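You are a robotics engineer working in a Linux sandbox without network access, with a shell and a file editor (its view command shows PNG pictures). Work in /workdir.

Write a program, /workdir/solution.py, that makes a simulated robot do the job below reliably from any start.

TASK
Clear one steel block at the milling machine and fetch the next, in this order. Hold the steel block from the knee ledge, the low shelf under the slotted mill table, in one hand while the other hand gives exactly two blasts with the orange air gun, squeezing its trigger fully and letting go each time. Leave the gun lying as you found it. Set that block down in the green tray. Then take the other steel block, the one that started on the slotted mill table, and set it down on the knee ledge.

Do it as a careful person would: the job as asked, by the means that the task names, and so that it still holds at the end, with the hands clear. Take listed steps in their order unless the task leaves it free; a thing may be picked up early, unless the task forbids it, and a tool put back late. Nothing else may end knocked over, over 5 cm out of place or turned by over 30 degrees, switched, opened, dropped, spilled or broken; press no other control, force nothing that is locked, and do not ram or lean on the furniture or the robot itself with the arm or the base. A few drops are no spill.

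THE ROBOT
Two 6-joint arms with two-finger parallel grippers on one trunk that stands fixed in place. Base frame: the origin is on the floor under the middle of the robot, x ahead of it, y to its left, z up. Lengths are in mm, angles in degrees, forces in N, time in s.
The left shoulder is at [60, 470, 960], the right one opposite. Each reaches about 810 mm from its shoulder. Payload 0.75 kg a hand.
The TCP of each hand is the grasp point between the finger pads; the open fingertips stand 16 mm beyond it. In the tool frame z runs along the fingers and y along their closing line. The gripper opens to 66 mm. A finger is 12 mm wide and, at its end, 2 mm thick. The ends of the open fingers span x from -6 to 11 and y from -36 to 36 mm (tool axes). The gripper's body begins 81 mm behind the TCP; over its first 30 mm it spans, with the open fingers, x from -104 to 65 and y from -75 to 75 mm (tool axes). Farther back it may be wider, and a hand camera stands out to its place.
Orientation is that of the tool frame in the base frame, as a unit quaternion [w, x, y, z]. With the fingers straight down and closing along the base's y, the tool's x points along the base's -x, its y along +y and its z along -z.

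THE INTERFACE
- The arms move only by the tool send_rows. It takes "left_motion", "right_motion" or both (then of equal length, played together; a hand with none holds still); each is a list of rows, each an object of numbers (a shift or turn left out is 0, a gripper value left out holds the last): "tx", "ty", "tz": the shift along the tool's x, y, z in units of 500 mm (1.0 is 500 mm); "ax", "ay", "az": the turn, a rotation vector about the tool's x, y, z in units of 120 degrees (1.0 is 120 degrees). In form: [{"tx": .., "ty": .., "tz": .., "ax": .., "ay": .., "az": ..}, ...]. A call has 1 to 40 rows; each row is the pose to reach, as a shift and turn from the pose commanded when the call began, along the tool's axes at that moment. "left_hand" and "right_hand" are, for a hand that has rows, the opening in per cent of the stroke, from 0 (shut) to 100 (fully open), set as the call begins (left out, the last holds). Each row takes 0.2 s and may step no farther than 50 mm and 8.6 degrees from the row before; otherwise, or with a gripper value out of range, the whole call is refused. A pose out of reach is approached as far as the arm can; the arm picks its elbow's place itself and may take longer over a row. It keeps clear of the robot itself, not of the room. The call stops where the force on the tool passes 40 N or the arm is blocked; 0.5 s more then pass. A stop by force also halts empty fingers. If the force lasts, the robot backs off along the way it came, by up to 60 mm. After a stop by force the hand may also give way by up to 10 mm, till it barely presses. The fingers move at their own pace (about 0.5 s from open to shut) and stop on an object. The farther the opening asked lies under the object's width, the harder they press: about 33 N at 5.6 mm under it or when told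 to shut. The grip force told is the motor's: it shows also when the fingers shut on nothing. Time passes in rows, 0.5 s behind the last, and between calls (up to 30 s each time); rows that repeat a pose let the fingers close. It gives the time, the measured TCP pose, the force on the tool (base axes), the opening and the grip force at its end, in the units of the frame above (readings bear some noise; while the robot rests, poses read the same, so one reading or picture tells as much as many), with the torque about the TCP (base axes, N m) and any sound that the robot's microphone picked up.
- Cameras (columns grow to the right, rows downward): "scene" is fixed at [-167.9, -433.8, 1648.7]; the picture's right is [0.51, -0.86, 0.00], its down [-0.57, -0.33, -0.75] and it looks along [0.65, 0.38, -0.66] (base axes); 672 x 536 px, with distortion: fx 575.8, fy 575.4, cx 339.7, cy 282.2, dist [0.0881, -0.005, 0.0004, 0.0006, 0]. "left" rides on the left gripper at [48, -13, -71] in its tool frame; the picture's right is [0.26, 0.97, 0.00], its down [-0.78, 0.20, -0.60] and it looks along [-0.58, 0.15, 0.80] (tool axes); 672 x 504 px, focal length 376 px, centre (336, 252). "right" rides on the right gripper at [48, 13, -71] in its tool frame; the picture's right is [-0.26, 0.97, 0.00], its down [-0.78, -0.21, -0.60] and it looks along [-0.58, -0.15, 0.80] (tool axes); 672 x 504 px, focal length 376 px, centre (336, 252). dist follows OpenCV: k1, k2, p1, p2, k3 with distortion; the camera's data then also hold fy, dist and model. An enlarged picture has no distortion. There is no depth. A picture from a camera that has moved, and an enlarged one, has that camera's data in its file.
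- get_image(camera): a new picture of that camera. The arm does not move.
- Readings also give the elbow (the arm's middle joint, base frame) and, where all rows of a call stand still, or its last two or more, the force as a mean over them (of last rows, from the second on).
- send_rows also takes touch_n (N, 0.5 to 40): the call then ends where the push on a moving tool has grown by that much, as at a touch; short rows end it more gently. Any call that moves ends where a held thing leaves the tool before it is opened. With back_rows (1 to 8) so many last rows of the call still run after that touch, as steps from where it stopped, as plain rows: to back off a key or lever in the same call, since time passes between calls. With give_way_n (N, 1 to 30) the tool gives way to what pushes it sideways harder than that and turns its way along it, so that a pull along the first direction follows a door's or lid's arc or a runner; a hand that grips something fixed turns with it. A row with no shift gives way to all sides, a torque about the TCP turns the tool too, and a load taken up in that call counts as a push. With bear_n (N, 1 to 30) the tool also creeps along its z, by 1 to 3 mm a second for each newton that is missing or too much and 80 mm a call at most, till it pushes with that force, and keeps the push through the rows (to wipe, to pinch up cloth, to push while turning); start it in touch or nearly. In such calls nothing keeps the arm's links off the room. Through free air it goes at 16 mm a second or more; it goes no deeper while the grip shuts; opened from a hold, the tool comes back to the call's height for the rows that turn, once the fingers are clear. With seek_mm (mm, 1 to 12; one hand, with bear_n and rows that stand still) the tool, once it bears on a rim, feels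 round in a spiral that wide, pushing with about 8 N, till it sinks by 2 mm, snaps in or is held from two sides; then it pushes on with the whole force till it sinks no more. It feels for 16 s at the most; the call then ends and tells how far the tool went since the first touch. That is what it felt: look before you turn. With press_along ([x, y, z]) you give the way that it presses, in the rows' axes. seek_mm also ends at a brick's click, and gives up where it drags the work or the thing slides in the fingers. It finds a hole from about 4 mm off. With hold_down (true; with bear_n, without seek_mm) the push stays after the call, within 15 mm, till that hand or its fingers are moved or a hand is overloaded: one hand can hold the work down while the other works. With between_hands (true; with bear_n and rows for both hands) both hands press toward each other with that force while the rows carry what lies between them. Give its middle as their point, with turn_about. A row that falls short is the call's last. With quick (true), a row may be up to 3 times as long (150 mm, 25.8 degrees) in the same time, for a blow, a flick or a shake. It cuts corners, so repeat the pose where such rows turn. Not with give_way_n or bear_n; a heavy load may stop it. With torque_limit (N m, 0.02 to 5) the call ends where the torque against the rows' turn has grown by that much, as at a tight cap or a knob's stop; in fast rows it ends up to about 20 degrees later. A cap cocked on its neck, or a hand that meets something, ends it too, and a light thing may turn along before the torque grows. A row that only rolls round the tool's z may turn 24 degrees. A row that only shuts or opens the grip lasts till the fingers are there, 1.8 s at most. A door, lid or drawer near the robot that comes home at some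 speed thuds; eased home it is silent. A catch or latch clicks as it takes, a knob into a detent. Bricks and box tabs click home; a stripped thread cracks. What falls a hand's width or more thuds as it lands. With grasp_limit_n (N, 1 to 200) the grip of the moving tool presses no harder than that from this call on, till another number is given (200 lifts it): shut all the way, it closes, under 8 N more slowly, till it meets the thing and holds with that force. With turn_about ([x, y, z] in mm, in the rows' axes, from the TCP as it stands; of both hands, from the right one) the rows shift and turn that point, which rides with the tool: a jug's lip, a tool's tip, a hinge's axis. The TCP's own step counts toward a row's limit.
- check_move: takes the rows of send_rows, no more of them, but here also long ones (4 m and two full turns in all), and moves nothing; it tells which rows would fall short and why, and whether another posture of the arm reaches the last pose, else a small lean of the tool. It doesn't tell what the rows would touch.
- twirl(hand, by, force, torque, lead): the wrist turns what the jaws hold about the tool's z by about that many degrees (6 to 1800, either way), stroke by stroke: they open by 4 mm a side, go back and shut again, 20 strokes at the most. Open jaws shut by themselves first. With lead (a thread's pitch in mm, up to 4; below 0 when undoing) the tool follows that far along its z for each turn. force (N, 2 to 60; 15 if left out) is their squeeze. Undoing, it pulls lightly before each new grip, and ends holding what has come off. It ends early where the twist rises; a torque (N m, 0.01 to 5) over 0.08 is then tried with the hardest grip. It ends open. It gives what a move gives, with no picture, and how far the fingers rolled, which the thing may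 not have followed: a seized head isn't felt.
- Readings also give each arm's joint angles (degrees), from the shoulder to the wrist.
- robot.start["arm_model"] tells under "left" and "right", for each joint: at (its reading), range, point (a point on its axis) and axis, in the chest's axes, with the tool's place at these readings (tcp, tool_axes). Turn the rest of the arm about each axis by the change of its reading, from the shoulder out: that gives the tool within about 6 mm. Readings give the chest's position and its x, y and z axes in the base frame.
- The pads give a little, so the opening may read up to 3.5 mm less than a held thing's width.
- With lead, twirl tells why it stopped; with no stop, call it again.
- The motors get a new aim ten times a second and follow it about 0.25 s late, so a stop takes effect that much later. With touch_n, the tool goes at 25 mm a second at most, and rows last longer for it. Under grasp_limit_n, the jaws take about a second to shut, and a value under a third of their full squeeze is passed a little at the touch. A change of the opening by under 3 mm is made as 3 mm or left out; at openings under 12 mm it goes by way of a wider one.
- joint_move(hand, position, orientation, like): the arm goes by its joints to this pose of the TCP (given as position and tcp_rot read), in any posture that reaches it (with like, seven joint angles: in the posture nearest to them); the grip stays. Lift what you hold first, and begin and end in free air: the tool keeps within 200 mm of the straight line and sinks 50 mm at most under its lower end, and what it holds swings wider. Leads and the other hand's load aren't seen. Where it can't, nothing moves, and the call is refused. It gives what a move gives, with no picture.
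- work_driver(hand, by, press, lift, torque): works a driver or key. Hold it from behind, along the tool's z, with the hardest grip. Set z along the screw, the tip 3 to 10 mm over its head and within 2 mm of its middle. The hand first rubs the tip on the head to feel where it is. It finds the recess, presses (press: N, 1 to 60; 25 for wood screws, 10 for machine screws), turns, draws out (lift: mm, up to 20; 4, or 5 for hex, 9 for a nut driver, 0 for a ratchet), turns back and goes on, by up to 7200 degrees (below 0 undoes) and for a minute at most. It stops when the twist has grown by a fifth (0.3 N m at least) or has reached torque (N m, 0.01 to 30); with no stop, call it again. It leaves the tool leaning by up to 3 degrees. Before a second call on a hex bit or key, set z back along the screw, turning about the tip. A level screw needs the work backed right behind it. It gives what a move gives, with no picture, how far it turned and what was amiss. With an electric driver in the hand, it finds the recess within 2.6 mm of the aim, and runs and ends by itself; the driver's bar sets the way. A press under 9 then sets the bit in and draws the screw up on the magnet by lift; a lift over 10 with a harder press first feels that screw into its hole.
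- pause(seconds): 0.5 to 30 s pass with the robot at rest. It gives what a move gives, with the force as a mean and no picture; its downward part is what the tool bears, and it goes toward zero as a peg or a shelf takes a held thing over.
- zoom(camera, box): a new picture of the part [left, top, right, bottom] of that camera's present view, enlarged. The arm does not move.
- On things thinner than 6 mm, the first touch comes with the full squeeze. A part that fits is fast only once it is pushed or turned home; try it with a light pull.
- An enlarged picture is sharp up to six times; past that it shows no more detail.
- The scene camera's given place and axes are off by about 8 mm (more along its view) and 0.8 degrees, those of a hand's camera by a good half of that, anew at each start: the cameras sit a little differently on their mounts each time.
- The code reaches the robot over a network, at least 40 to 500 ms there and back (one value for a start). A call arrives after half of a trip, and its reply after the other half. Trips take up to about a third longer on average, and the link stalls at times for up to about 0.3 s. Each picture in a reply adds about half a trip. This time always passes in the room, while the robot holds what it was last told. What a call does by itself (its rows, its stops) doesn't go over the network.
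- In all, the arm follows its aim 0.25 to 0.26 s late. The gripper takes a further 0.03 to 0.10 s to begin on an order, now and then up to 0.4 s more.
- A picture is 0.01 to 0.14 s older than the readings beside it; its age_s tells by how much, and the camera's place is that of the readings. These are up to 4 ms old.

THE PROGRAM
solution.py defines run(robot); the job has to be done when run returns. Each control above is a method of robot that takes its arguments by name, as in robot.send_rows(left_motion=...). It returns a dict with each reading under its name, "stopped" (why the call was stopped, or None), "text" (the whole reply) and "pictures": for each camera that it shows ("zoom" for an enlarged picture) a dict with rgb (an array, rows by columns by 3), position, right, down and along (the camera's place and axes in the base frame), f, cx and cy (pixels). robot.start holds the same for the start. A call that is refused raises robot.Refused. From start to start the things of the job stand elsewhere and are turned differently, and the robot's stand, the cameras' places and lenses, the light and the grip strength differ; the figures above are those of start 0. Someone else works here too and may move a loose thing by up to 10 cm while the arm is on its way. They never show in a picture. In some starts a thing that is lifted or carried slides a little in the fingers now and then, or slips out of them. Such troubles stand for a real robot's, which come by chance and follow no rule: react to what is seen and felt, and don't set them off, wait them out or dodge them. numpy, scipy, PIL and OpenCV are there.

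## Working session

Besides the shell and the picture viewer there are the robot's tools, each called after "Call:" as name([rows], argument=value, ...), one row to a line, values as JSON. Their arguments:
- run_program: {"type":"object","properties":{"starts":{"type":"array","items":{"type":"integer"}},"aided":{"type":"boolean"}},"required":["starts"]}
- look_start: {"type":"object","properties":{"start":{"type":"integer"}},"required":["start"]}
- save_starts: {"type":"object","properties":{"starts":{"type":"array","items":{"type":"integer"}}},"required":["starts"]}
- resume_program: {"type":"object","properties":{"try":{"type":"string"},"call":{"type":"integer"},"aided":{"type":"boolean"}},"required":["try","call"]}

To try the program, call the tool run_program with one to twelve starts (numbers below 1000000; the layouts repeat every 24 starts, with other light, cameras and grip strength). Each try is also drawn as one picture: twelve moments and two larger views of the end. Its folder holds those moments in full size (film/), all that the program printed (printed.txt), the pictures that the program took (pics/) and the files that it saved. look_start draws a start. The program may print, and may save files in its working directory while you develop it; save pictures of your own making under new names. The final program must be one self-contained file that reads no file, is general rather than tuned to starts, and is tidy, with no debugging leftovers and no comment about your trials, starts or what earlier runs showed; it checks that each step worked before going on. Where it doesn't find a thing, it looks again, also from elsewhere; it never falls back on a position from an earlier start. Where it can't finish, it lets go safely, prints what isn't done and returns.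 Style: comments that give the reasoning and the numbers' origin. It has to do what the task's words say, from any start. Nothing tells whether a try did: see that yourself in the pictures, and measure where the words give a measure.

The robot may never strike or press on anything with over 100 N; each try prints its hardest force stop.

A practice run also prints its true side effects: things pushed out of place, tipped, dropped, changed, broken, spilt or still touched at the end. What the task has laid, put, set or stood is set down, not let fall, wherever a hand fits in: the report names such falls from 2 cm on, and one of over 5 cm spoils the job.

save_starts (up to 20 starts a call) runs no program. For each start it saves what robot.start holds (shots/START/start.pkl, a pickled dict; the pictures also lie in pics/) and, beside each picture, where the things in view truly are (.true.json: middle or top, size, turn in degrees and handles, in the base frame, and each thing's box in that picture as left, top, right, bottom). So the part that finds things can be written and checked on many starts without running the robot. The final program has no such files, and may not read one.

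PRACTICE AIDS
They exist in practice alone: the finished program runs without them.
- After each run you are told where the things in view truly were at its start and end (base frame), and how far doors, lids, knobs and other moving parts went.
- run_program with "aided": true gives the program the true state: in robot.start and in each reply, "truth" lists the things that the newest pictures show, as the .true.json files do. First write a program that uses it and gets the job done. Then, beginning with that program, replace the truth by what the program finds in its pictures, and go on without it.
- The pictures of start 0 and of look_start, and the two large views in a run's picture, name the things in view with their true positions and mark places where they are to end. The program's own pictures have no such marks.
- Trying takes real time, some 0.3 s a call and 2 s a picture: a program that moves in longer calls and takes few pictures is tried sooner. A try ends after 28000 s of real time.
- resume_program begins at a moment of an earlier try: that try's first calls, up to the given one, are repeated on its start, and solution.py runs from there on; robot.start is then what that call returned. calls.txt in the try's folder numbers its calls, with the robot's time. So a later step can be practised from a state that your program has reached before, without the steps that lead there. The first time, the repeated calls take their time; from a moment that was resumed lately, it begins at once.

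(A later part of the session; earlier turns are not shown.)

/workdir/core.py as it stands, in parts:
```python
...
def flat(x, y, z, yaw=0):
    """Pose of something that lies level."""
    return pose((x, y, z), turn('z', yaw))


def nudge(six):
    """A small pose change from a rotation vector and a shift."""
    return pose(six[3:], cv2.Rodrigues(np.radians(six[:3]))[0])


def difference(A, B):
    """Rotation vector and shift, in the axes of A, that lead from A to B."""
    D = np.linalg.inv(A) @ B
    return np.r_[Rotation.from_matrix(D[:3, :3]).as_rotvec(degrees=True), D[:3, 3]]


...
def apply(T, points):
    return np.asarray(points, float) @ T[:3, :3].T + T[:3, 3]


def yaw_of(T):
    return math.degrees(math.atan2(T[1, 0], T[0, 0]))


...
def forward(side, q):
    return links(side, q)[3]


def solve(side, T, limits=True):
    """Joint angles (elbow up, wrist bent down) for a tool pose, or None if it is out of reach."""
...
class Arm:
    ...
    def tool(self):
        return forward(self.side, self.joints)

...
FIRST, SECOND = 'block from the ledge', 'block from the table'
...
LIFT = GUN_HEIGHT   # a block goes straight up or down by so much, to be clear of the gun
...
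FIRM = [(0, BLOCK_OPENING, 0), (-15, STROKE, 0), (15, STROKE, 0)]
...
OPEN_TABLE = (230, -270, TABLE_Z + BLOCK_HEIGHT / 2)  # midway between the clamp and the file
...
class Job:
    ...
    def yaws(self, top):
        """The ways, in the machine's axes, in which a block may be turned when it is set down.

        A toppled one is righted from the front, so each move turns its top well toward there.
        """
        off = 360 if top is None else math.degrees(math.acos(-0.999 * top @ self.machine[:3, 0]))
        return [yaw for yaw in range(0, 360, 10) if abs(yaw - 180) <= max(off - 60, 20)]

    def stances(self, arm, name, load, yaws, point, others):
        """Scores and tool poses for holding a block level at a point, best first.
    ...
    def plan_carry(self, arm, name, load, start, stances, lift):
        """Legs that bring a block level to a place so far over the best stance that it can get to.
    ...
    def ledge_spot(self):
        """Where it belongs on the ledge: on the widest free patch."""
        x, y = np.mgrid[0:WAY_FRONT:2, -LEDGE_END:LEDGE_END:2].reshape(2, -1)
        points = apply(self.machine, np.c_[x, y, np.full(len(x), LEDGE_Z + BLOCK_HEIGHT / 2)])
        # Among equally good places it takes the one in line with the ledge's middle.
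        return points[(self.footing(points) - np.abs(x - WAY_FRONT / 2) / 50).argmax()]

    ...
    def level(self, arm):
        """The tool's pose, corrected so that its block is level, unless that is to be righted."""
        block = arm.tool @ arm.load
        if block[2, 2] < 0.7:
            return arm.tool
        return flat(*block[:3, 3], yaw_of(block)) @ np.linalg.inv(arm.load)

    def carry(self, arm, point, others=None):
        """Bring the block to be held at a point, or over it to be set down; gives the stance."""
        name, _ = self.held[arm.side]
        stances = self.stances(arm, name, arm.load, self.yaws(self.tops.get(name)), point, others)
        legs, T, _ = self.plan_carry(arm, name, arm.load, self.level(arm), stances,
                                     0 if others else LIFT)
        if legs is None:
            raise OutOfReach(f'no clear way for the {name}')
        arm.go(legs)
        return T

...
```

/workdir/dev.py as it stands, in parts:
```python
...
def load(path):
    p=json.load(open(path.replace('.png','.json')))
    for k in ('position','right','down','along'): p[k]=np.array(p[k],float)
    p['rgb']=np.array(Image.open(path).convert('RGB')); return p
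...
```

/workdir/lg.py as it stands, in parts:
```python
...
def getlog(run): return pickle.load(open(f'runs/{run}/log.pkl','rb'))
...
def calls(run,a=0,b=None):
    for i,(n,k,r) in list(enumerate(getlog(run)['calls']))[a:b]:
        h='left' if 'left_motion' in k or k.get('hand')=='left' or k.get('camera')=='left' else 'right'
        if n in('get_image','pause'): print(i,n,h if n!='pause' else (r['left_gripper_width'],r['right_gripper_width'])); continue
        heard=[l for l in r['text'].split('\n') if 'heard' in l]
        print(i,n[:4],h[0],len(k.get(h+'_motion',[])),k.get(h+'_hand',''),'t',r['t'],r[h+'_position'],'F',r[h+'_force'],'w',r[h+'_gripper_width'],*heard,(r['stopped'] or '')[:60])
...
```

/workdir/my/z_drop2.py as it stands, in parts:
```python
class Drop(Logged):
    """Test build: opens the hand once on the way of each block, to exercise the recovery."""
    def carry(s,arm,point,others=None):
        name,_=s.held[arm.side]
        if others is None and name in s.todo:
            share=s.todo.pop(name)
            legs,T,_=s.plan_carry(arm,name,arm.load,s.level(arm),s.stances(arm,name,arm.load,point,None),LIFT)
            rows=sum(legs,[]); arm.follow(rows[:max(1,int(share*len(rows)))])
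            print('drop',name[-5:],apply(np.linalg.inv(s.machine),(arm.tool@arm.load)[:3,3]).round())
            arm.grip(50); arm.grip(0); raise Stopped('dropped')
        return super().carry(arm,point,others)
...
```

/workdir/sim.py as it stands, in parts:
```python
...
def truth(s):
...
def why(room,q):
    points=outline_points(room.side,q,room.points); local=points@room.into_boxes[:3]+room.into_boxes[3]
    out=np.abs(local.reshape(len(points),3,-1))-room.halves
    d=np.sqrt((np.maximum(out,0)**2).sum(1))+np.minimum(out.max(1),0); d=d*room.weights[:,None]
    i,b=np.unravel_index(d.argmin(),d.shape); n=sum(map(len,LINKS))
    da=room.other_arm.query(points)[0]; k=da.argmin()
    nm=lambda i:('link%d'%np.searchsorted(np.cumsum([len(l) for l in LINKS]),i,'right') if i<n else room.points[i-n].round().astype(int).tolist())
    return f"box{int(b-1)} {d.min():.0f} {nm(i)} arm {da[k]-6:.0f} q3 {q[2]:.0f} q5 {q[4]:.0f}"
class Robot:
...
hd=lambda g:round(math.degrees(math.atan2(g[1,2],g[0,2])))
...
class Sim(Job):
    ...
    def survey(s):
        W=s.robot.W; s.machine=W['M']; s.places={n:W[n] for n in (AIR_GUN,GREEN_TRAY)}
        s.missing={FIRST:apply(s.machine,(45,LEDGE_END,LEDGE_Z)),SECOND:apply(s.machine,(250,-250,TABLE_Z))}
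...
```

```bash
cd /workdir && cat runs/038_start439/printed.txt; ls runs/038_start439 runs/038_start439/pics; ls runs/038_start443/pics | tail -5; cat src/z_log.py; cat build.sh; cat lg.py
```

```text
no clear way for the block from the table
no clear way for the block from the table
no clear way for the block from the table
no clear way for the block from the table
no clear way for the block from the table
no clear way for the block from the table
no clear way for the block from the table
no clear way for the block from the table
Not done: setting the block from the table on the ledge; making sure that the air gun lies as it was found
runs/038_start439:
calls.txt
film
film.png
pics
printed.txt
solution.py

runs/038_start439/pics:
000_left.json
000_left.png
000_right.json
000_right.png
000_scene.json
000_scene.png
009_right.json
009_right.png
012_right.json
012_right.png
014_right.json
014_right.png
017_right.json
017_right.png
020_right.json
020_right.png
022_right.json
022_right.png
026_left.json
026_left.png
028_left.json
028_left.png
031_left.json
031_left.png
034_left.json
034_left.png
037_left.json
037_left.png
039_left.json
039_left.png
048_left.json
048_left.png
054_left.json
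054_left.png
069_right.json
069_right.png
072_right.json
072_right.png
085_right.json
085_right.png
098_left.json
098_left.png
111_left.json
111_left.png
117_right.json
117_right.png
120_right.json
120_right.png
170_right.json
170_right.png
118_right.png
125_right.json
125_right.png
152_right.json
152_right.png


import pickle, traceback
class Spy:
    def __init__(s,robot):
        s.r=robot; s.start=robot.start; s.Refused=robot.Refused; s.truth={}; s.calls=[]; s.note(robot.start); s.truth0=dict(s.truth)
    def note(s,r):
        for t in r.get('truth') or []:
            if 'centre' in t or t['name']=='mill knee ledge': s.truth[t['name']]=t
    def __getattr__(s,name):
        def f(**k):
            r=getattr(s.r,name)(**k); s.note(r); s.calls.append((name,k,{a:b for a,b in r.items() if a!='pictures'})); return r
        return f
EV=[]
def _wrap(name):
    f=globals()[name]
    def g(*a,**k):
        r=f(*a,**k); EV.append((name,len(Logged.spy.calls),a[0] if isinstance(a[0],str) else '',float(r[0]),r[1],dict(Logged.spy.truth))); return r
    globals()[name]=g
for _n in ('find_machine','find_coloured','find_block'): _wrap(_n)
class Logged(Job):
    def look(s,arm):
        v=super().look(arm); v.truth=dict(s.robot.truth); v.call=len(s.robot.calls); v.opening=arm.opening; v.load=arm.load; v.first=v.camera; s.views.append(v); return v
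    def calibrate(s,scales):
        m=super().calibrate(scales); s.cal.append((len(s.robot.calls),m,s.calibration.state[:24].copy())); return m
def run(robot):
    spy=Spy(robot); Logged.spy=spy; j=Logged(spy); j.views=[]; j.cal=[]
    try: j.work()
    except Exception: print(traceback.format_exc()[-700:])
    pickle.dump(dict(views=[{k:x for k,x in v.__dict__.items() if k not in('features','rays','free')} for v in j.views],calls=spy.calls,cal=j.cal,ev=EV,truth0=spy.truth0,machine=j.machine),open('log.pkl','wb'))
#!/bin/bash
cd /workdir; cat src/a_geometry.py src/b_views.py src/c_scene.py src/d_find.py src/e_job.py > core.py
if [ "$1" = final ]; then cp core.py solution.py; else cat core.py src/z_log.py > solution.py; fi
python -c "import ast;ast.parse(open('solution.py').read())" && wc -l core.py
import pickle,sys
from dev import *
exec(open('core.py').read())
def getlog(run): return pickle.load(open(f'runs/{run}/log.pkl','rb'))
def show(run,out,sel=None,cols=6,scale=0.45):
    L=getlog(run); ims=[]
    for k,v in enumerate(L['views']):
        if sel is not None and k not in sel: continue
        im=Image.fromarray((255*(v['rgb']/255.)**0.75).astype(np.uint8)); ImageDraw.Draw(im).text((5,5),str(k),fill='yellow',font_size=40); ims.append(im)
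    montage(ims,cols,out,scale)
def calls(run,a=0,b=None):
    for i,(n,k,r) in list(enumerate(getlog(run)['calls']))[a:b]:
        h='left' if 'left_motion' in k or k.get('hand')=='left' or k.get('camera')=='left' else 'right'
        if n in('get_image','pause'): print(i,n,h if n!='pause' else (r['left_gripper_width'],r['right_gripper_width'])); continue
        heard=[l for l in r['text'].split('\n') if 'heard' in l]
        print(i,n[:4],h[0],len(k.get(h+'_motion',[])),k.get(h+'_hand',''),'t',r['t'],r[h+'_position'],'F',r[h+'_force'],'w',r[h+'_gripper_width'],*heard,(r['stopped'] or '')[:60])
def joints(run):
    cmd={}; last={}; out=[]
    for i,(n,k,r) in enumerate(getlog(run)['calls']):
        if n=='get_image': continue
        h='left' if 'left_motion' in k or k.get('hand')=='left' else 'right'
        if n=='joint_move': cmd[h]=pose(k['position'],Rotation.from_quat(np.roll(k['orientation'],-1)).as_matrix())
        elif n=='send_rows':
            w=k[h+'_motion'][-1]; cmd[h]=cmd[h]@nudge(np.array([w[a] for a in ('ax','ay','az','tx','ty','tz')])*np.repeat([120,500],3))
        else: continue
        T=pose(r[h+'_position'],Rotation.from_quat(np.roll(r[h+'_tcp_rot'],-1)).as_matrix())
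        if r['stopped']: cmd[h]=T
        q=np.delete(r[h+'_joint angles'],2)*SIGNS[h]; qc=solve(h,cmd[h])
        if qc is not None and h in last: out.append((i,h,q,q-last[h],q-qc,r[h+'_finger_force']>10,gap(T,forward(h,q))))
        last[h]=q
    return out
def views(run):
    out=[]
    for d in getlog(run)['views']:
        v=View.__new__(View); v.__dict__.update(d)
        if not hasattr(v,'free'):
            riders=[finger_corners(v.opening,s) for s in (-1,1)]
            if v.load is not None: riders.append(apply(v.load,shell((-24,24),(-24,24),(-22,22),48)))
            hidden=np.zeros(v.rgb.shape[:2],np.uint8)
            for c in riders: cv2.fillConvexPoly(hidden,cv2.convexHull(v.pixels(apply(v.camera@np.linalg.inv(v.mount),c)).astype(np.int32)),1)
            v.free=1-cv2.dilate(hidden,np.ones((25,25),np.uint8))
        out.append(v)
    return out
def events(run):
    L=getlog(run)
    for n,c,name,q,T,truth in L['ev']:
        near=''
        if n=='find_block':
            ts=[t for k,t in truth.items() if 'block' in k]
            if ts:
                t=min(ts,key=lambda t:np.linalg.norm(np.array(t['centre'])-T[:3,3])); near=f"err {(T[:3,3]-t['centre']).round(1)} {(yaw_of(T)-t['yaw']+45)%90-45:.1f}"
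        print(' ',c,n[5:],name,round(q,2),T[:3,3].round(1),round(yaw_of(T),1),near)
```

```bash
cd /workdir && cat runs/038_start439/calls.txt | sed -n 108,180p | cut -c1-220; cat sim.py
```

```text
108 337.4 s pause
109 345.5 s pause
110 346.8 s pause
111 348.0 s pause
112 356.1 s pause
113 357.4 s pause
114 358.6 s pause
115 366.6 s pause
116 367.9 s pause
117 369.2 s pause
118 377.2 s pause
119 378.5 s pause
120 379.8 s pause
121 387.9 s pause
122 389.2 s pause
123 390.5 s pause
124 398.4 s pause
125 399.7 s pause
126 403.6 s send_rows
127 405.1 s send_rows
128 406.3 s send_rows
129 407.4 s send_rows
130 408.4 s send_rows
131 409.4 s send_rows
132 410.3 s send_rows
133 411.3 s send_rows
134 412.3 s send_rows
135 413.3 s send_rows
136 414.5 s pause
137 416.6 s send_rows
138 420.1 s send_rows
139 421.2 s send_rows
140 421.5 s get_image
141 431.5 s send_rows
142 432.9 s send_rows
"""Kinematic stand-in for the robot: exact moves, perception from the truth (with visibility)."""
import pickle,glob,json,time,sys,io,contextlib,traceback
exec(open('core.py').read())
def truth(s):
    T={}
    for f in glob.glob(f'shots/{s}/pics/*.true.json'):
        for t in json.load(open(f))['things']:
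            if 'centre' in t or t['name']=='mill knee ledge': T[t['name']]=t
    x,y,_=T['mill knee ledge']['top']
    W={'M':flat(x-50,y+1,0),AIR_GUN:flat(x+5,y-87,728),GREEN_TRAY:flat(x+160,y+281,940)}
    for n,k in ((FIRST,'half-chamfered steel block'),(SECOND,'raw steel block')): W[n]=flat(*T[k]['centre'],T[k]['yaw'])
    return W
def why(room,q):
    points=outline_points(room.side,q,room.points); local=points@room.into_boxes[:3]+room.into_boxes[3]
    out=np.abs(local.reshape(len(points),3,-1))-room.halves
    d=np.sqrt((np.maximum(out,0)**2).sum(1))+np.minimum(out.max(1),0); d=d*room.weights[:,None]
    i,b=np.unravel_index(d.argmin(),d.shape); n=sum(map(len,LINKS))
    da=room.other_arm.query(points)[0]; k=da.argmin()
    nm=lambda i:('link%d'%np.searchsorted(np.cumsum([len(l) for l in LINKS]),i,'right') if i<n else room.points[i-n].round().astype(int).tolist())
    return f"box{int(b-1)} {d.min():.0f} {nm(i)} arm {da[k]-6:.0f} q3 {q[2]:.0f} q5 {q[4]:.0f}"
class Robot:
    q3=999
    def __init__(s): s.bad=[0,0]
    class Refused(Exception): pass
    def pause(s,**k): return None
class Arm_(Arm):
    def __init__(s,robot,side):
        s.robot,s.side=robot,side; s.offsets=np.zeros(6); s.sag=np.zeros(6); s.load=None; s.opening=66; s.reading=solve(side,PARK[side]); s.true=None
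    def note(s,r): pass
    def follow(s,path):
        j=s.robot.job; W=s.robot.W
        if len(path)==0: return
        for q in path:
            T=forward(s.side,q)
            if s.true:
                B=T@s.true[1]; h=float(j.surface(B[:3,3]))
                if B[2,3]-18<h: q=solve(s.side,put(T,z=T[2,3]+h-(B[2,3]-18)),False)
            s.reading=q; s.robot.rows+=1; s.robot.q3=min(s.robot.q3,round(q[2]))
            if s.true: s.robot.bad[s.true[0]==SECOND]+=int(j.footing(s.tool[None,:3,3])[0]<15)
            if j.machine is not None and s.robot.check:
                keep=j.places; j.places={n:T for n,T in W.items() if n!='M' and not any(a.true and a.true[0]==n for a in (j.left,j.right)) and np.linalg.norm(T[:3,3]-s.tool[:3,3])>(45 if n!=GREEN_TRAY else 0)}
                R=j.room(s,load=s.load,close=True); r=R(q); j.places=keep
                if r<s.robot.least[0]: s.robot.least=(round(float(r),1),s.side[0]+' '+[f.name for f in traceback.extract_stack()][-4]+' '+why(R,q)+' at '+str(s.tool[:3,3].round().astype(int).tolist()))
        if s.true: W[s.true[0]]=s.tool@s.true[1]
    def grip(s,opening):
        W=s.robot.W; s.opening=opening
        if opening==0:
            for n in (FIRST,SECOND):
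                if np.linalg.norm(W[n][:3,3]-s.tool[:3,3])<26: s.opening=42; W[n]=W[n]@flat(0,0,0,(hd(s.tool)-yaw_of(W[n])+45)%90-45); s.true=(n,np.linalg.inv(s.tool)@W[n])
            if np.linalg.norm(W[AIR_GUN][:3,3]-s.tool[:3,3])<30: s.opening=38
        elif s.true:
            s.robot.set[s.true[0]]=(hd(s.tool),round((yaw_of(W[s.true[0]])+45)%90-45)); s.true=None
hd=lambda g:round(math.degrees(math.atan2(g[1,2],g[0,2])))
Arm=Arm_
class V(View):
    def __init__(s,arm):
        s.W=arm.robot.W; sg=1 if arm.side=='left' else -1
        R=np.array([[.26*sg,.97,0],[-.78,.2*sg,-.6],[-.58,.15*sg,.8]]).T
        s.mount=pose((48,-13*sg,-71),Rotation.from_matrix(R).as_matrix()); s.camera=arm.tool@s.mount; s.K=np.array([[376,0,336],[0,376,252],[0,0,1.]])
        hidden=np.zeros((504,672),np.uint8)
        for c in [finger_corners(arm.opening,g) for g in (-1,1)]: cv2.fillConvexPoly(hidden,cv2.convexHull(s.pixels(apply(arm.tool,c)).astype(np.int32)),1)
        s.free=1-cv2.dilate(hidden,np.ones((25,25),np.uint8))
    def sees(s,P):
        u=s.pixels(P)
        if not(0<u[0]<671 and 0<u[1]<503 and s.free[int(u[1]),int(u[0])]): return False
        X=apply(np.linalg.inv(s.W['M']),np.linspace(P,s.camera[:3,3],40)[1:])
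        return not any(((X>np.array(b)[:,0])&(X<np.array(b)[:,1])).all(1).any() for b in MACHINE)
def find_block(view,near,reach,surface,allowed,toppled=False):
    for n in (FIRST,SECOND):
        T=view.W[n]; P=apply(T,[(x,y,18) for x in (-21,0,21) for y in (-21,0,21)])
        if np.linalg.norm((T-near)[:2,3])<reach and abs(T[2,3]-18-surface)<3 and sum(map(view.sees,P))>=7 and allowed(T[None,None,:3,3]+[0,0,18])[0,0]:
            return 0.8,flat(*T[:3,3],yaw_of(near)+(yaw_of(T)-yaw_of(near)+45)%90-45)
    return 0.3,near
def find_coloured(name,views,*a,**k): return 0.7,views[0].W[name]
class Sim(Job):
    def look(s,arm): s.robot.looks+=1; return V(arm)
    def survey(s):
        W=s.robot.W; s.machine=W['M']; s.places={n:W[n] for n in (AIR_GUN,GREEN_TRAY)}
        s.missing={FIRST:apply(s.machine,(45,LEDGE_END,LEDGE_Z)),SECOND:apply(s.machine,(250,-250,TABLE_Z))}
    def plan_grasp(s,arm,n,st,kinds,b):
        r=super().plan_grasp(arm,n,st,kinds,b); g=r[0]; s.robot.grasps[n,arm.side,len(kinds)]=str(round(np.linalg.inv(r[1])[0,3]))+str(round((hd(g)-yaw_of(s.places[n])+45)%90-45)).join('()')+arm.side[0]+str(hd(g))+'/'+str(round(math.degrees(math.acos(-g[2,2]))))+('F' if g[2,0]*g[2,2]<0 else 'N')+('s' if r[2]>60 else ''); return r
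def simulate(W,check=True):
    r=Robot(); r.W=W; r.rows=r.looks=0; r.least=(99,); r.check=check; r.set={}; r.grasps={}; j=r.job=Sim(r); out=io.StringIO(); t=time.time()
    with contextlib.redirect_stdout(out): j.work()
    lines=list(dict.fromkeys(out.getvalue().strip().split('\n')))
    return lines[-1]=='Done.',f"{r.rows} {r.looks} cpu {time.time()-t:.0f} least {r.least[:2]} q3 {r.q3} bad {r.bad} {' '.join(r.grasps.values())} set {[v[0] for v in r.set.values()]} {[l[:45] for l in lines[:-1]]}",j
def one(s):
    ok,txt,_=simulate(truth(s)); return f"{s} {'ok' if ok else 'FAIL'} {txt}"
if __name__=='__main__':
    from multiprocessing import Pool
    for l in Pool(2).imap(one,[int(a) for a in sys.argv[1:]] or range(24)): print(l,flush=True)
```

View /workdir/runs/038_start443/pics/152_right.png

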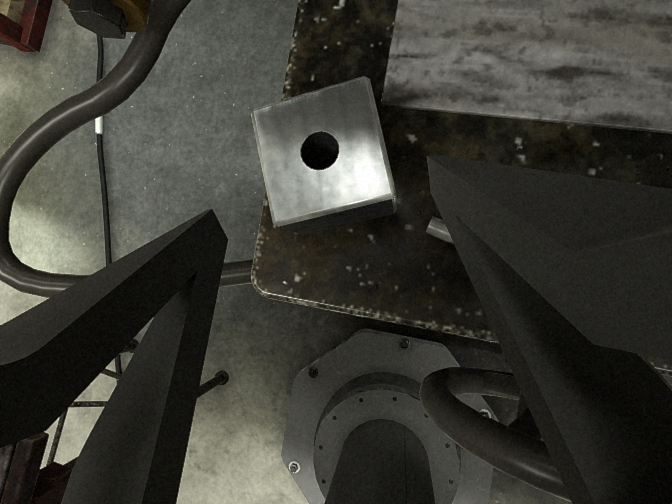

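View /workdir/runs/038_start439/film.png

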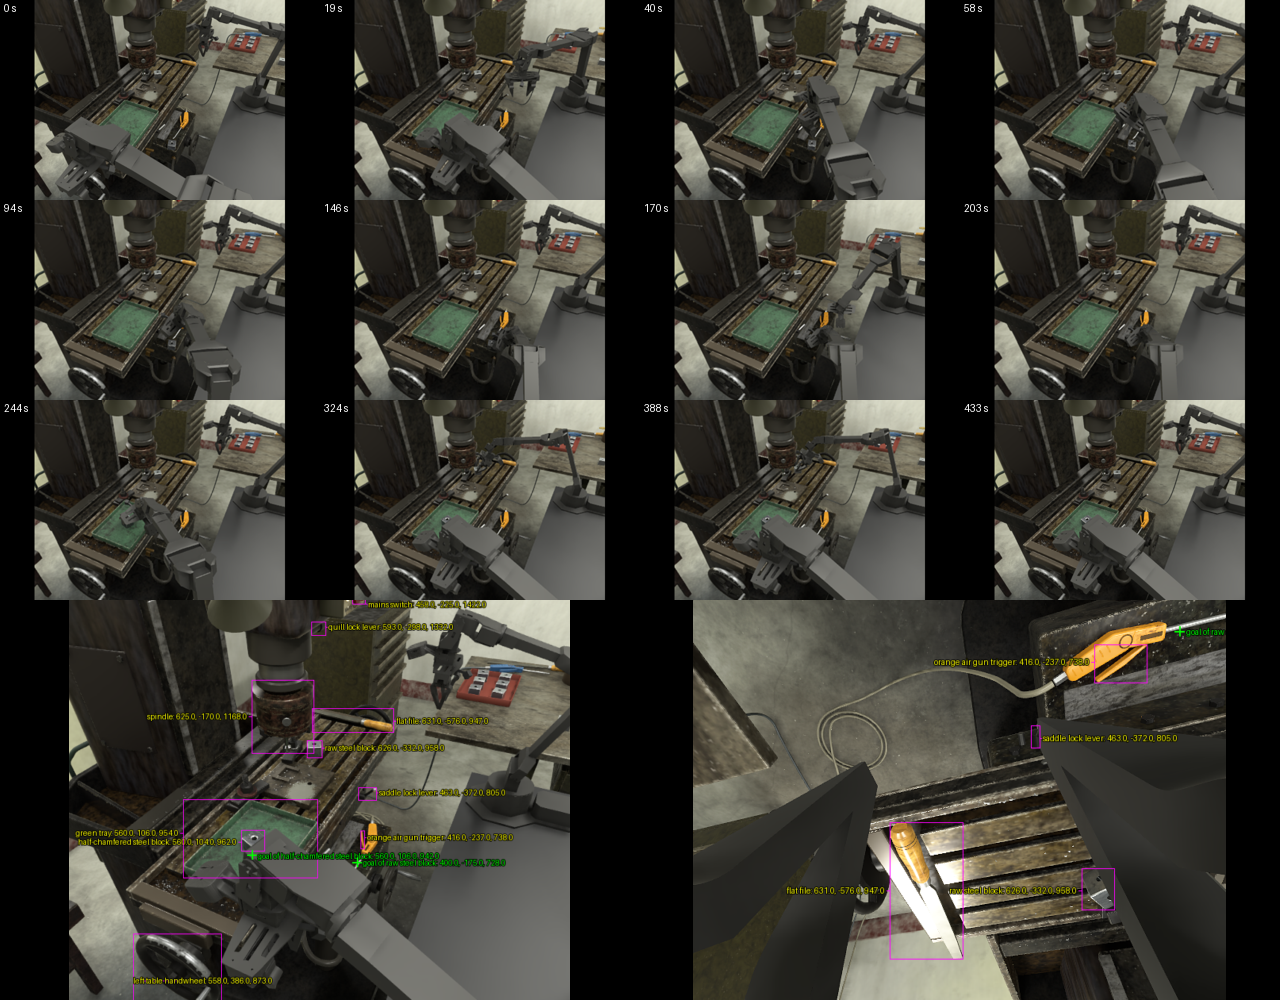

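```bash
cd /workdir && python - <<'E'
s=open('src/z_log.py').read()
if 'def carry' not in s:
    s=s.replace("def run(robot):","""    def carry(s,arm,point,others=None):
        s.carries.append(dict(side=arm.side,point=point,others=others,machine=s.machine,places=dict(s.places),held=dict(s.held),tops=dict(s.tops),
            arms={a.side:dict(reading=a.reading.copy(),offsets=a.offsets.copy(),load=a.load,opening=a.opening) for a in (s.left,s.right)},plan=s.plans[-1:]))
        return super().carry(arm,point,others)
    def plan_grasp(s,arm,name,stops,kinds,shunned):
        r=super().plan_grasp(arm,name,stops,kinds,shunned); s.plans.append((r,s.places[name].copy())); return r
def run(robot):""").replace("j.views=[];","j.views=[]; j.carries=[]; j.plans=[];").replace("machine=j.machine)","machine=j.machine,carries=j.carries)")
    open('src/z_log.py','w').write(s)
E
./build.sh
```

```text
1380 core.py
```

Call:
run_program(starts=[439])

```text
start 439: the program ran to its end; ended at 352 s after 125 calls; force stops 1, the hardest at 40 N; side effects: none; picture: runs/039_start439/film.png
truly, at the start (base frame, mm): half-chamfered steel block middle [385.0, -25.0, 746.0], turned -74.0 degrees; orange air gun trigger middle [417.0, -234.0, 738.0], turned to -0.0 degrees (shut 0.0, open 14.0); green tray top [560.0, 106.0, 942.0], turned -91.0 degrees; raw steel block middle [623.0, -333.0, 958.0], turned -55.0 degrees; mill knee ledge top [400.0, -175.0, 728.0], turned -90.0 degrees; flat file middle [631.0, -576.0, 947.0], turned -94.0 degrees; left table handwheel middle [558.0, 386.0, 873.0], turned to 0.0 degrees (shut 0.0, open 360.0); quill lock lever middle [593.0, -298.0, 1332.0], turned to 0.0 degrees (shut 0.0, open 80.0); saddle lock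 lever middle [463.0, -372.0, 805.0], turned to 0.0 degrees (shut 0.0, open 70.0); spindle middle [625.0, -170.0, 1168.0], turned to 0.0 degrees (shut 0.0, open 360.0); mains switch middle [458.0, -225.0, 1422.0], turned to 90.0 degrees (shut 0.0, open 90.0); quill middle [625.0, -170.0, 1292.0], slid to -0.0 (shut 0.0, open 60.0); mill table middle [599.0, -146.0, 911.0], slid to 0.0 (shut -60.0, open 60.0); air blow gun middle [402.0, -201.0, 739.0], turned -94.0 degrees; green tray middle [560.0, 106.0, 954.0], turned -90.0 degrees; right table handwheel middle [578.0, -686.0, 858.0], turned to 0.0 degrees (shut 0.0, open 360.0)
truly, at the end (base frame, mm): half-chamfered steel block middle [561.0, 106.0, 962.0], turned -110.0 degrees; orange air gun trigger middle [417.0, -237.0, 738.0], turned to -0.0 degrees (shut 0.0, open 14.0); green tray top [560.0, 106.0, 942.0], turned -91.0 degrees; mill knee ledge top [400.0, -175.0, 728.0], turned -90.0 degrees; flat file middle [631.0, -576.0, 947.0], turned -94.0 degrees; saddle lock lever middle [463.0, -372.0, 805.0], turned to 0.0 degrees (shut 0.0, open 70.0); left table handwheel middle [558.0, 386.0, 873.0], turned to 0.0 degrees (shut 0.0, open 360.0); quill lock lever middle [593.0, -298.0, 1332.0], turned to 0.0 degrees (shut 0.0, open 80.0); mains switch middle [458.0, -225.0, 1422.0], turned to 90.0 degrees (shut 0.0, open 90.0); spindle middle [625.0, -170.0, 1168.0], turned to 0.0 degrees (shut 0.0, open 360.0); air blow gun middle [402.0, -205.0, 739.0], turned -93.0 degrees
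truly, parts that move: orange air gun trigger turns from 0 (shut) to 14 (open) degrees: -0 at the start, -0 to 14 on the way, -0 at the end; left table handwheel turns from 0 (shut) to 360 (open) degrees: 0 at the start, 0 to 0 on the way, 0 at the end; quill lock lever turns from 0 (shut) to 80 (open) degrees: 0 at the start, 0 to 0 on the way, 0 at the end; saddle lock lever turns from 0 (shut) to 70 (open) degrees: 0 at the start, 0 to 0 on the way, 0 at the end; spindle turns from 0 (shut) to 360 (open) degrees: 0 at the start, 0 to 0 on the way, 0 at the end; mains switch turns from 0 (shut) to 90 (open) degrees: 90 at the start, 90 to 90 on the way, 90 at the end; quill slides from 0 (shut) to 60 (open) mm: -0 at the start, -0 to -0 on the way, -0 at the end; mill table slides from -60 (shut) to 60 (open) mm: 0 at the start, 0 to 0 on the way, 0 at the end
Done.
```

```bash
cd /workdir && cat > t17.py <<'E'
from lg import *
import sim
calls('039_start439',86,125)
L=getlog('039_start439')
for c in L['carries']:
    print(c['side'],c['point'].round(),c['held'])
    (g,load,op),pl=c['plan'][0]
    print(' grasp',g[:3,3].round(),sim.hd(g),round(math.degrees(math.acos(-g[2,2]))),op, solve(c['side'],g).round())
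    a=c['arms'][c['side']]; print(' load gap',difference(load,a['load']).round(1),'q',(a['reading']+a['offsets']).round(1))
E
OMP_NUM_THREADS=1 python t17.py; sed -n 88,110p runs/038_start439/calls.txt
```

```text
86 get_image left
87 send l 10  t 225.1 [485.1, 121.7, 1041.8] F [16.1, -15.5, 1.5] w 55.6 
88 send l 40  t 233.9 [310.8, 404.9, 1129.3] F [12.2, -4.0, 5.6] w 55.6 
89 send l 4  t 235.5 [296.5, 411.8, 1133.2] F [13.0, -3.5, 8.9] w 55.6 
90 send r 1 84.84848484848484 t 236.7 [292.3, -455.6, 1134.7] F [-0.6, -1.7, -0.1] w 55.9 
91 send r 35  t 244.5 [521.2, -465.1, 1130.8] F [-13.7, 3.1, -5.8] w 55.9 
92 get_image right
93 send r 10  t 277.7 [591.1, -353.1, 1001.4] F [1.3, -1.0, 6.3] w 55.9 
94 get_image right
95 send r 2  t 280.5 [597.1, -344.7, 991.0] F [-13.5, -2.8, -0.9] w 55.9 
96 send r 5  t 282.3 [621.5, -327.2, 965.0] F [-15.7, -3.4, 0.5] w 55.9 
97 send r 1 0.0 t 284.0 [622.3, -326.4, 965.2] F [-9.8, -2.3, 1.8] w 41.7 
98 pause (55.6, 41.7)
99 send r 3  t 286.6 [620.3, -330.0, 970.7] F [2.1, 1.5, -14.5] w 41.7 
100 send r 2  t 287.8 [621.5, -328.8, 985.2] F [2.9, -0.3, -14.7] w 41.7 
101 pause (55.6, 41.7)
102 send r 9  t 308.0 [476.5, -329.4, 1025.5] F [17.8, 1.3, -3.0] w 41.7 
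103 send r 15  t 311.8 [475.9, -37.9, 1008.4] F [-16.7, -12.6, -8.0] w 41.7 
104 send r 9  t 314.3 [390.2, -33.2, 989.4] F [15.2, 15.2, -4.2] w 41.7 
105 send r 10  t 317.1 [367.1, -29.5, 812.4] F [-0.2, -0.3, 2.0] w 41.7 
106 send r 4  t 318.7 [388.0, -29.2, 777.9] F [-8.4, -7.3, 4.7] w 41.7 
107 send r 1  t 319.7 [387.0, -28.3, 772.7] F [-8.1, -9.3, 5.2] w 41.7 
108 send r 1  t 320.6 [388.2, -28.6, 769.0] F [-7.1, -7.0, 5.7] w 41.7 
109 send r 1  t 321.6 [388.0, -29.0, 765.4] F [-9.4, -8.9, 3.4] w 41.7 
110 send r 1  t 322.6 [388.1, -27.9, 761.1] F [-6.2, -5.8, 5.0] w 41.7 
111 send r 1  t 323.6 [388.6, -26.8, 758.4] F [-0.6, -1.5, 4.1] w 41.7 
112 send r 1  t 324.6 [388.9, -26.2, 758.1] F [0.8, 1.3, 7.1] w 41.7 
113 send r 1  t 325.5 [389.9, -25.0, 758.3] F [-10.2, -9.8, 14.5] w 41.7 
114 send r 1  t 326.5 [390.4, -24.5, 758.3] F [-8.7, -10.1, 4.0] w 41.7 
115 pause (55.6, 41.7)
116 send r 1 84.84848484848484 t 328.9 [392.6, -23.7, 759.4] F [-1.8, -2.7, 2.9] w 55.6 
117 send r 7  t 331.1 [378.8, -60.2, 800.9] F [7.4, 11.3, -10.9] w 55.6 
118 send r 1  t 332.1 [377.4, -61.9, 798.7] F [-8.9, -8.1, 5.3] w 55.6 
119 get_image right
120 pause (55.6, 55.6)
121 pause (55.6, 55.6)
122 send r 6  t 342.4 [347.8, -142.4, 828.0] F [8.6, 9.1, -9.0] w 55.6 
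123 send r 37  t 350.7 [249.0, -455.2, 1134.1] F [3.0, 1.5, -6.8] w 55.6 
124 send r 4  t 352.3 [300.3, -453.6, 1127.1] F [-10.1, -0.2, -6.7] w 55.6 
left [400. -26. 772.] {'left': ('block from the ledge', array([385.98744116, -20.80321569, 746.        ]))}
 grasp [386. -21. 754.] 2 39 66 [-68.  57.  67.  48.  52.  81.]
 load gap [-0.2 -0.1  0.2 -1.5  0.4  1. ] q [-68.   53.4  68.3  47.2  53.5  83.3]
left [560. 110. 962.] {'left': ('block from the ledge', array([385.98744116, -20.80321569, 746.        ]))}
 grasp [386. -21. 754.] 2 39 66 [-68.  57.  67.  48.  52.  81.]
 load gap [-0.2 -0.1  0.2 -1.5  0.4  1. ] q [-63.9  47.2  78.9  50.6  33.2  98.1]
right [394. -36. 746.] {'right': ('block from the table', array([ 624.76684323, -331.55038396,  958.        ]))}
 grasp [ 625. -332.  966.] 34 45 56 [  7.  23.  88.  36.  33. 128.]
 load gap [-0.4  0.4  0.1 -1.9 -1.  -1.3] q [  7.5  21.4  85.3  32.6  36.4 132.5]
88 245.3 s get_image
89 256.8 s send_rows
90 261.8 s send_rows
91 262.9 s send_rows
92 270.9 s send_rows
93 271.1 s get_image
94 304.2 s send_rows
95 304.5 s get_image
96 306.6 s send_rows
97 308.6 s send_rows
98 310.2 s send_rows
99 311.5 s pause
100 312.9 s send_rows
101 314.1 s send_rows
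102 315.4 s pause
103 323.6 s pause
104 324.9 s pause
105 326.2 s pause
106 334.9 s pause
107 336.2 s pause
108 337.4 s pause
109 345.5 s pause
110 346.8 s pause
```

```bash
cd /workdir && cat > t18.py <<'E'
from lg import *
import sim,time
L=getlog('039_start439')
for i,(n,k,r) in enumerate(L['calls']):
    if r.get('stopped'): calls('039_start439',i-1,i+2)
c=L['carries'][2]
def job(c):
    r=sim.Robot(); j=sim.Sim(r); j.machine=c['machine']; j.places=dict(c['places']); j.held=dict(c['held']); j.tops=dict(c['tops'])
    for a in (j.left,j.right):
        d=c['arms'][a.side]; a.reading=d['reading']+d['offsets']; a.load=d['load']; a.opening=d['opening']
    return j
rng=np.random.default_rng(0)
for k in range(8):
    j=job(c); arm=j.right
    if k:
        arm.reading=sim.solve('right',arm.tool@sim.nudge(rng.normal(0,1,6)*[1,1,1,2,2,2]),False)
        arm.load=arm.load@sim.nudge(rng.normal(0,1,6)*[.7,.7,.7,1,1,1])
    st=j.stances(arm,SECOND,arm.load,j.yaws(None),c['point'],None)
    t=time.time()
    room=j.room(arm,SECOND,42,arm.load)
    legs,T,loss=j.plan_carry(arm,SECOND,arm.load,j.level(arm),st,LIFT)
    print(k,len(st),[(round(s,1),sim.hd(T)) for s,T in st],'start',sim.why(room,sim.solve('right',j.level(arm),False)),legs and [len(l) for l in legs],round(loss,1),round(time.time()-t,1))
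    if legs and k==0:
        for l in legs:
            q=min(l,key=room); print('   ',forward('right',l[-1])[:3,3].round(),sim.hd(forward('right',l[-1])),sim.why(room,q))
E
OMP_NUM_THREADS=1 python t18.py
```

```text
69 send l 4  t 190.1 [392.3, -26.7, 798.4] F [9.6, -17.3, -28.1] w 41.9 
70 send l 13  t 191.5 [391.8, -25.3, 799.9] F [-1.2, 3.1, -0.9] w 41.9 stopped in row 4 (left hand): the force on the tool passed i
71 send l 39  t 200.1 [391.0, -34.5, 1014.8] F [0.5, -0.5, -14.6] w 41.9 
0 10 [(np.float64(18.7), 20), (np.float64(18.0), 10), (np.float64(17.1), 30), (np.float64(15.8), 0), (np.float64(12.1), -30), (np.float64(11.5), -10), (np.float64(10.9), 40), (np.float64(10.3), -20), (np.float64(9.4), 70), (np.float64(8.9), 60)] start box10 8 [0, 22, 27] arm 689 q3 86 q5 36 [7, 13, 4, 8, 2] 21.4 16.6
    [ 480. -332. 1019.] 35 box1 59 [-30, 22, -3] arm 649 q3 117 q5 32
    [ 480.  -36. 1015.] 70 box14 16 [19, 75, -97] arm 404 q3 74 q5 44
    [394. -36. 992.] 70 box22 17 [0, 22, 27] arm 394 q3 86 q5 38
    [375. -36. 807.] 70 box1 14 [19, 75, -81] arm 452 q3 108 q5 16
    [394. -34. 777.] 70 box1 14 [19, 75, -97] arm 470 q3 106 q5 17
1 10 [(np.float64(19.3), 10), (np.float64(19.1), 20), (np.float64(18.0), 30), (np.float64(17.8), 0), (np.float64(12.7), -10), (np.float64(11.9), 40), (np.float64(11.4), -30), (np.float64(10.5), -20), (np.float64(9.7), 60), (np.float64(9.4), 70)] start box10 9 [-2, 23, 26] arm 687 q3 87 q5 34 [7, 13, 4, 8, 2] 22.2 21.0
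2 10 [(np.float64(18.4), 20), (np.float64(18.1), 30), (np.float64(17.4), 0), (np.float64(16.5), 10), (np.float64(14.2), -10), (np.float64(13.6), -20), (np.float64(12.7), -30), (np.float64(12.2), 40), (np.float64(10.2), 60), (np.float64(9.7), 70)] start box10 8 [1, 23, 28] arm 688 q3 87 q5 34 [7, 13, 4, 8, 2] 20.8 19.7
3 10 [(np.float64(17.4), 21), (np.float64(16.4), 31), (np.float64(15.4), 11), (np.float64(15.0), 1), (np.float64(12.5), -29), (np.float64(11.4), -9), (np.float64(10.5), -19), (np.float64(10.4), 41), (np.float64(9.2), 61), (np.float64(8.8), 71)] start box10 9 [1, 22, 27] arm 691 q3 85 q5 37 [7, 13, 4, 8, 2] 20.6 20.4
4 11 [(np.float64(17.0), 29), (np.float64(14.2), 19), (np.float64(12.5), 9), (np.float64(12.3), 39), (np.float64(10.7), -1), (np.float64(9.6), 59), (np.float64(8.8), 49), (np.float64(8.5), 69), (np.float64(7.3), -31), (np.float64(6.4), -11), (np.float64(5.3), -21)] start box10 7 [8, 24, 16] arm 684 q3 86 q5 34 [7, 13, 4, 8, 2] 20.9 16.1
5 10 [(np.float64(18.7), 21), (np.float64(18.4), 1), (np.float64(17.6), 11), (np.float64(17.0), 31), (np.float64(15.7), -9), (np.float64(14.8), -29), (np.float64(14.8), -19), (np.float64(11.2), 71), (np.float64(11.0), 41), (np.float64(9.6), 61)] start box10 7 [0, 23, 28] arm 692 q3 86 q5 37 [7, 13, 4, 8, 2] 19.5 15.3
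6 11 [(np.float64(18.4), 19), (np.float64(18.4), 29), (np.float64(18.3), 9), (np.float64(15.0), -1), (np.float64(12.7), 39), (np.float64(11.1), 69), (np.float64(9.7), 59), (np.float64(9.6), -11), (np.float64(9.1), 49), (np.float64(8.2), -31), (np.float64(7.3), -21)] start box10 11 [8, 24, 16] arm 688 q3 88 q5 33 [7, 13, 4, 8, 2] 19.9 13.9
7 10 [(np.float64(19.3), 20), (np.float64(18.5), 30), (np.float64(18.0), 10), (np.float64(16.9), 0), (np.float64(12.8), 40), (np.float64(12.3), -10), (np.float64(12.1), -30), (np.float64(10.9), 60), (np.float64(10.7), -20), (np.float64(10.3), 70)] start box10 10 [-2, 22, 28] arm 689 q3 88 q5 34 [7, 13, 4, 8, 2] 21.3 20.7
```

```bash
cd /workdir && cat > t19.py <<'E'
import sim,time,inspect
from sim import *
W=truth(7)
print(W['M'][:3,3],W[SECOND][:3,3],yaw_of(W[SECOND]))
r=Robot(); r.W=W; j=Sim(r); j.survey(); j.places[SECOND]=W[SECOND]; r.grasps={}
orig=j.plan_carry
def pc(arm,name,load,start,stances,lift):
    t=time.time(); out=orig(arm,name,load,start,stances,lift)
    print('grasp hd',hd(start),'lean',round(math.degrees(math.acos(-start[2,2]))),'F' if start[2,0]*start[2,2]<0 else 'N','stances',[(round(float(s)),hd(T)) for s,T in stances],'->',None if out[0] is None else (hd(out[1]),round(float(out[2]),1)),round(time.time()-t,1),flush=True)
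    return out
j.plan_carry=pc
j.plan_grasp(j.right,SECOND,[(j.ledge_spot(),None)],FIRM,[]); print(r.grasps)
j.places[SECOND]=flat(*apply(j.machine,OPEN_TABLE),20)
j.plan_grasp(j.right,SECOND,[(j.ledge_spot(),None)],FIRM,[]); print(r.grasps)
E
OMP_NUM_THREADS=1 python t19.py; nproc
```

```text
[ 350. -174.    0.] [ 623. -333.  958.] -55.0
grasp hd 35 lean 33 F stances [(15, 20), (11, 30), (9, -30), (8, 40), (8, 10), (7, -40)] -> None 6.8
grasp hd 35 lean 39 F stances [(14, 20), (11, 30), (9, -30), (9, 70), (8, 10), (6, -40), (5, 40)] -> (70, 17.9) 9.2
grasp hd 35 lean 27 F stances [(15, 20), (11, 30), (10, 60), (8, 40), (7, 10), (6, -40), (6, -50)] -> (60, 19.9) 3.9
grasp hd 35 lean 45 F stances [(13, 20), (11, 10), (11, 30), (9, 60), (8, 40), (7, 70)] -> (70, 18.2) 16.1
grasp hd 20 lean 39 F stances [(14, 20), (11, 30), (9, -30), (9, 70), (8, 10), (6, -40), (5, 40)] -> (70, 23.2) 1.1
{('block from the table', 'right', 3): '0(0)r35/39F'}
grasp hd 20 lean 33 F stances [(15, 20), (11, 30), (9, -30), (8, 40), (8, 10), (7, -40)] -> None 7.6
grasp hd -70 lean 33 F stances [(15, 20), (11, 30), (9, -30), (8, 40), (8, 10), (7, -40)] -> (20, 9.9) 9.2
grasp hd 20 lean 39 F stances [(14, 20), (11, 30), (9, -30), (9, 70), (8, 10), (6, -40), (5, 40)] -> (70, 18.3) 9.4
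grasp hd 20 lean 27 F stances [(15, 20), (11, 30), (10, 60), (8, 40), (7, 10), (6, -40), (6, -50)] -> (60, 25.0) 3.7
grasp hd -70 lean 27 F stances [(15, 20), (11, 30), (10, 60), (8, 40), (7, 10), (6, -40), (6, -50)] -> (20, 11.3) 8.6
{('block from the table', 'right', 3): '0(0)r-70/33F'}
2
```

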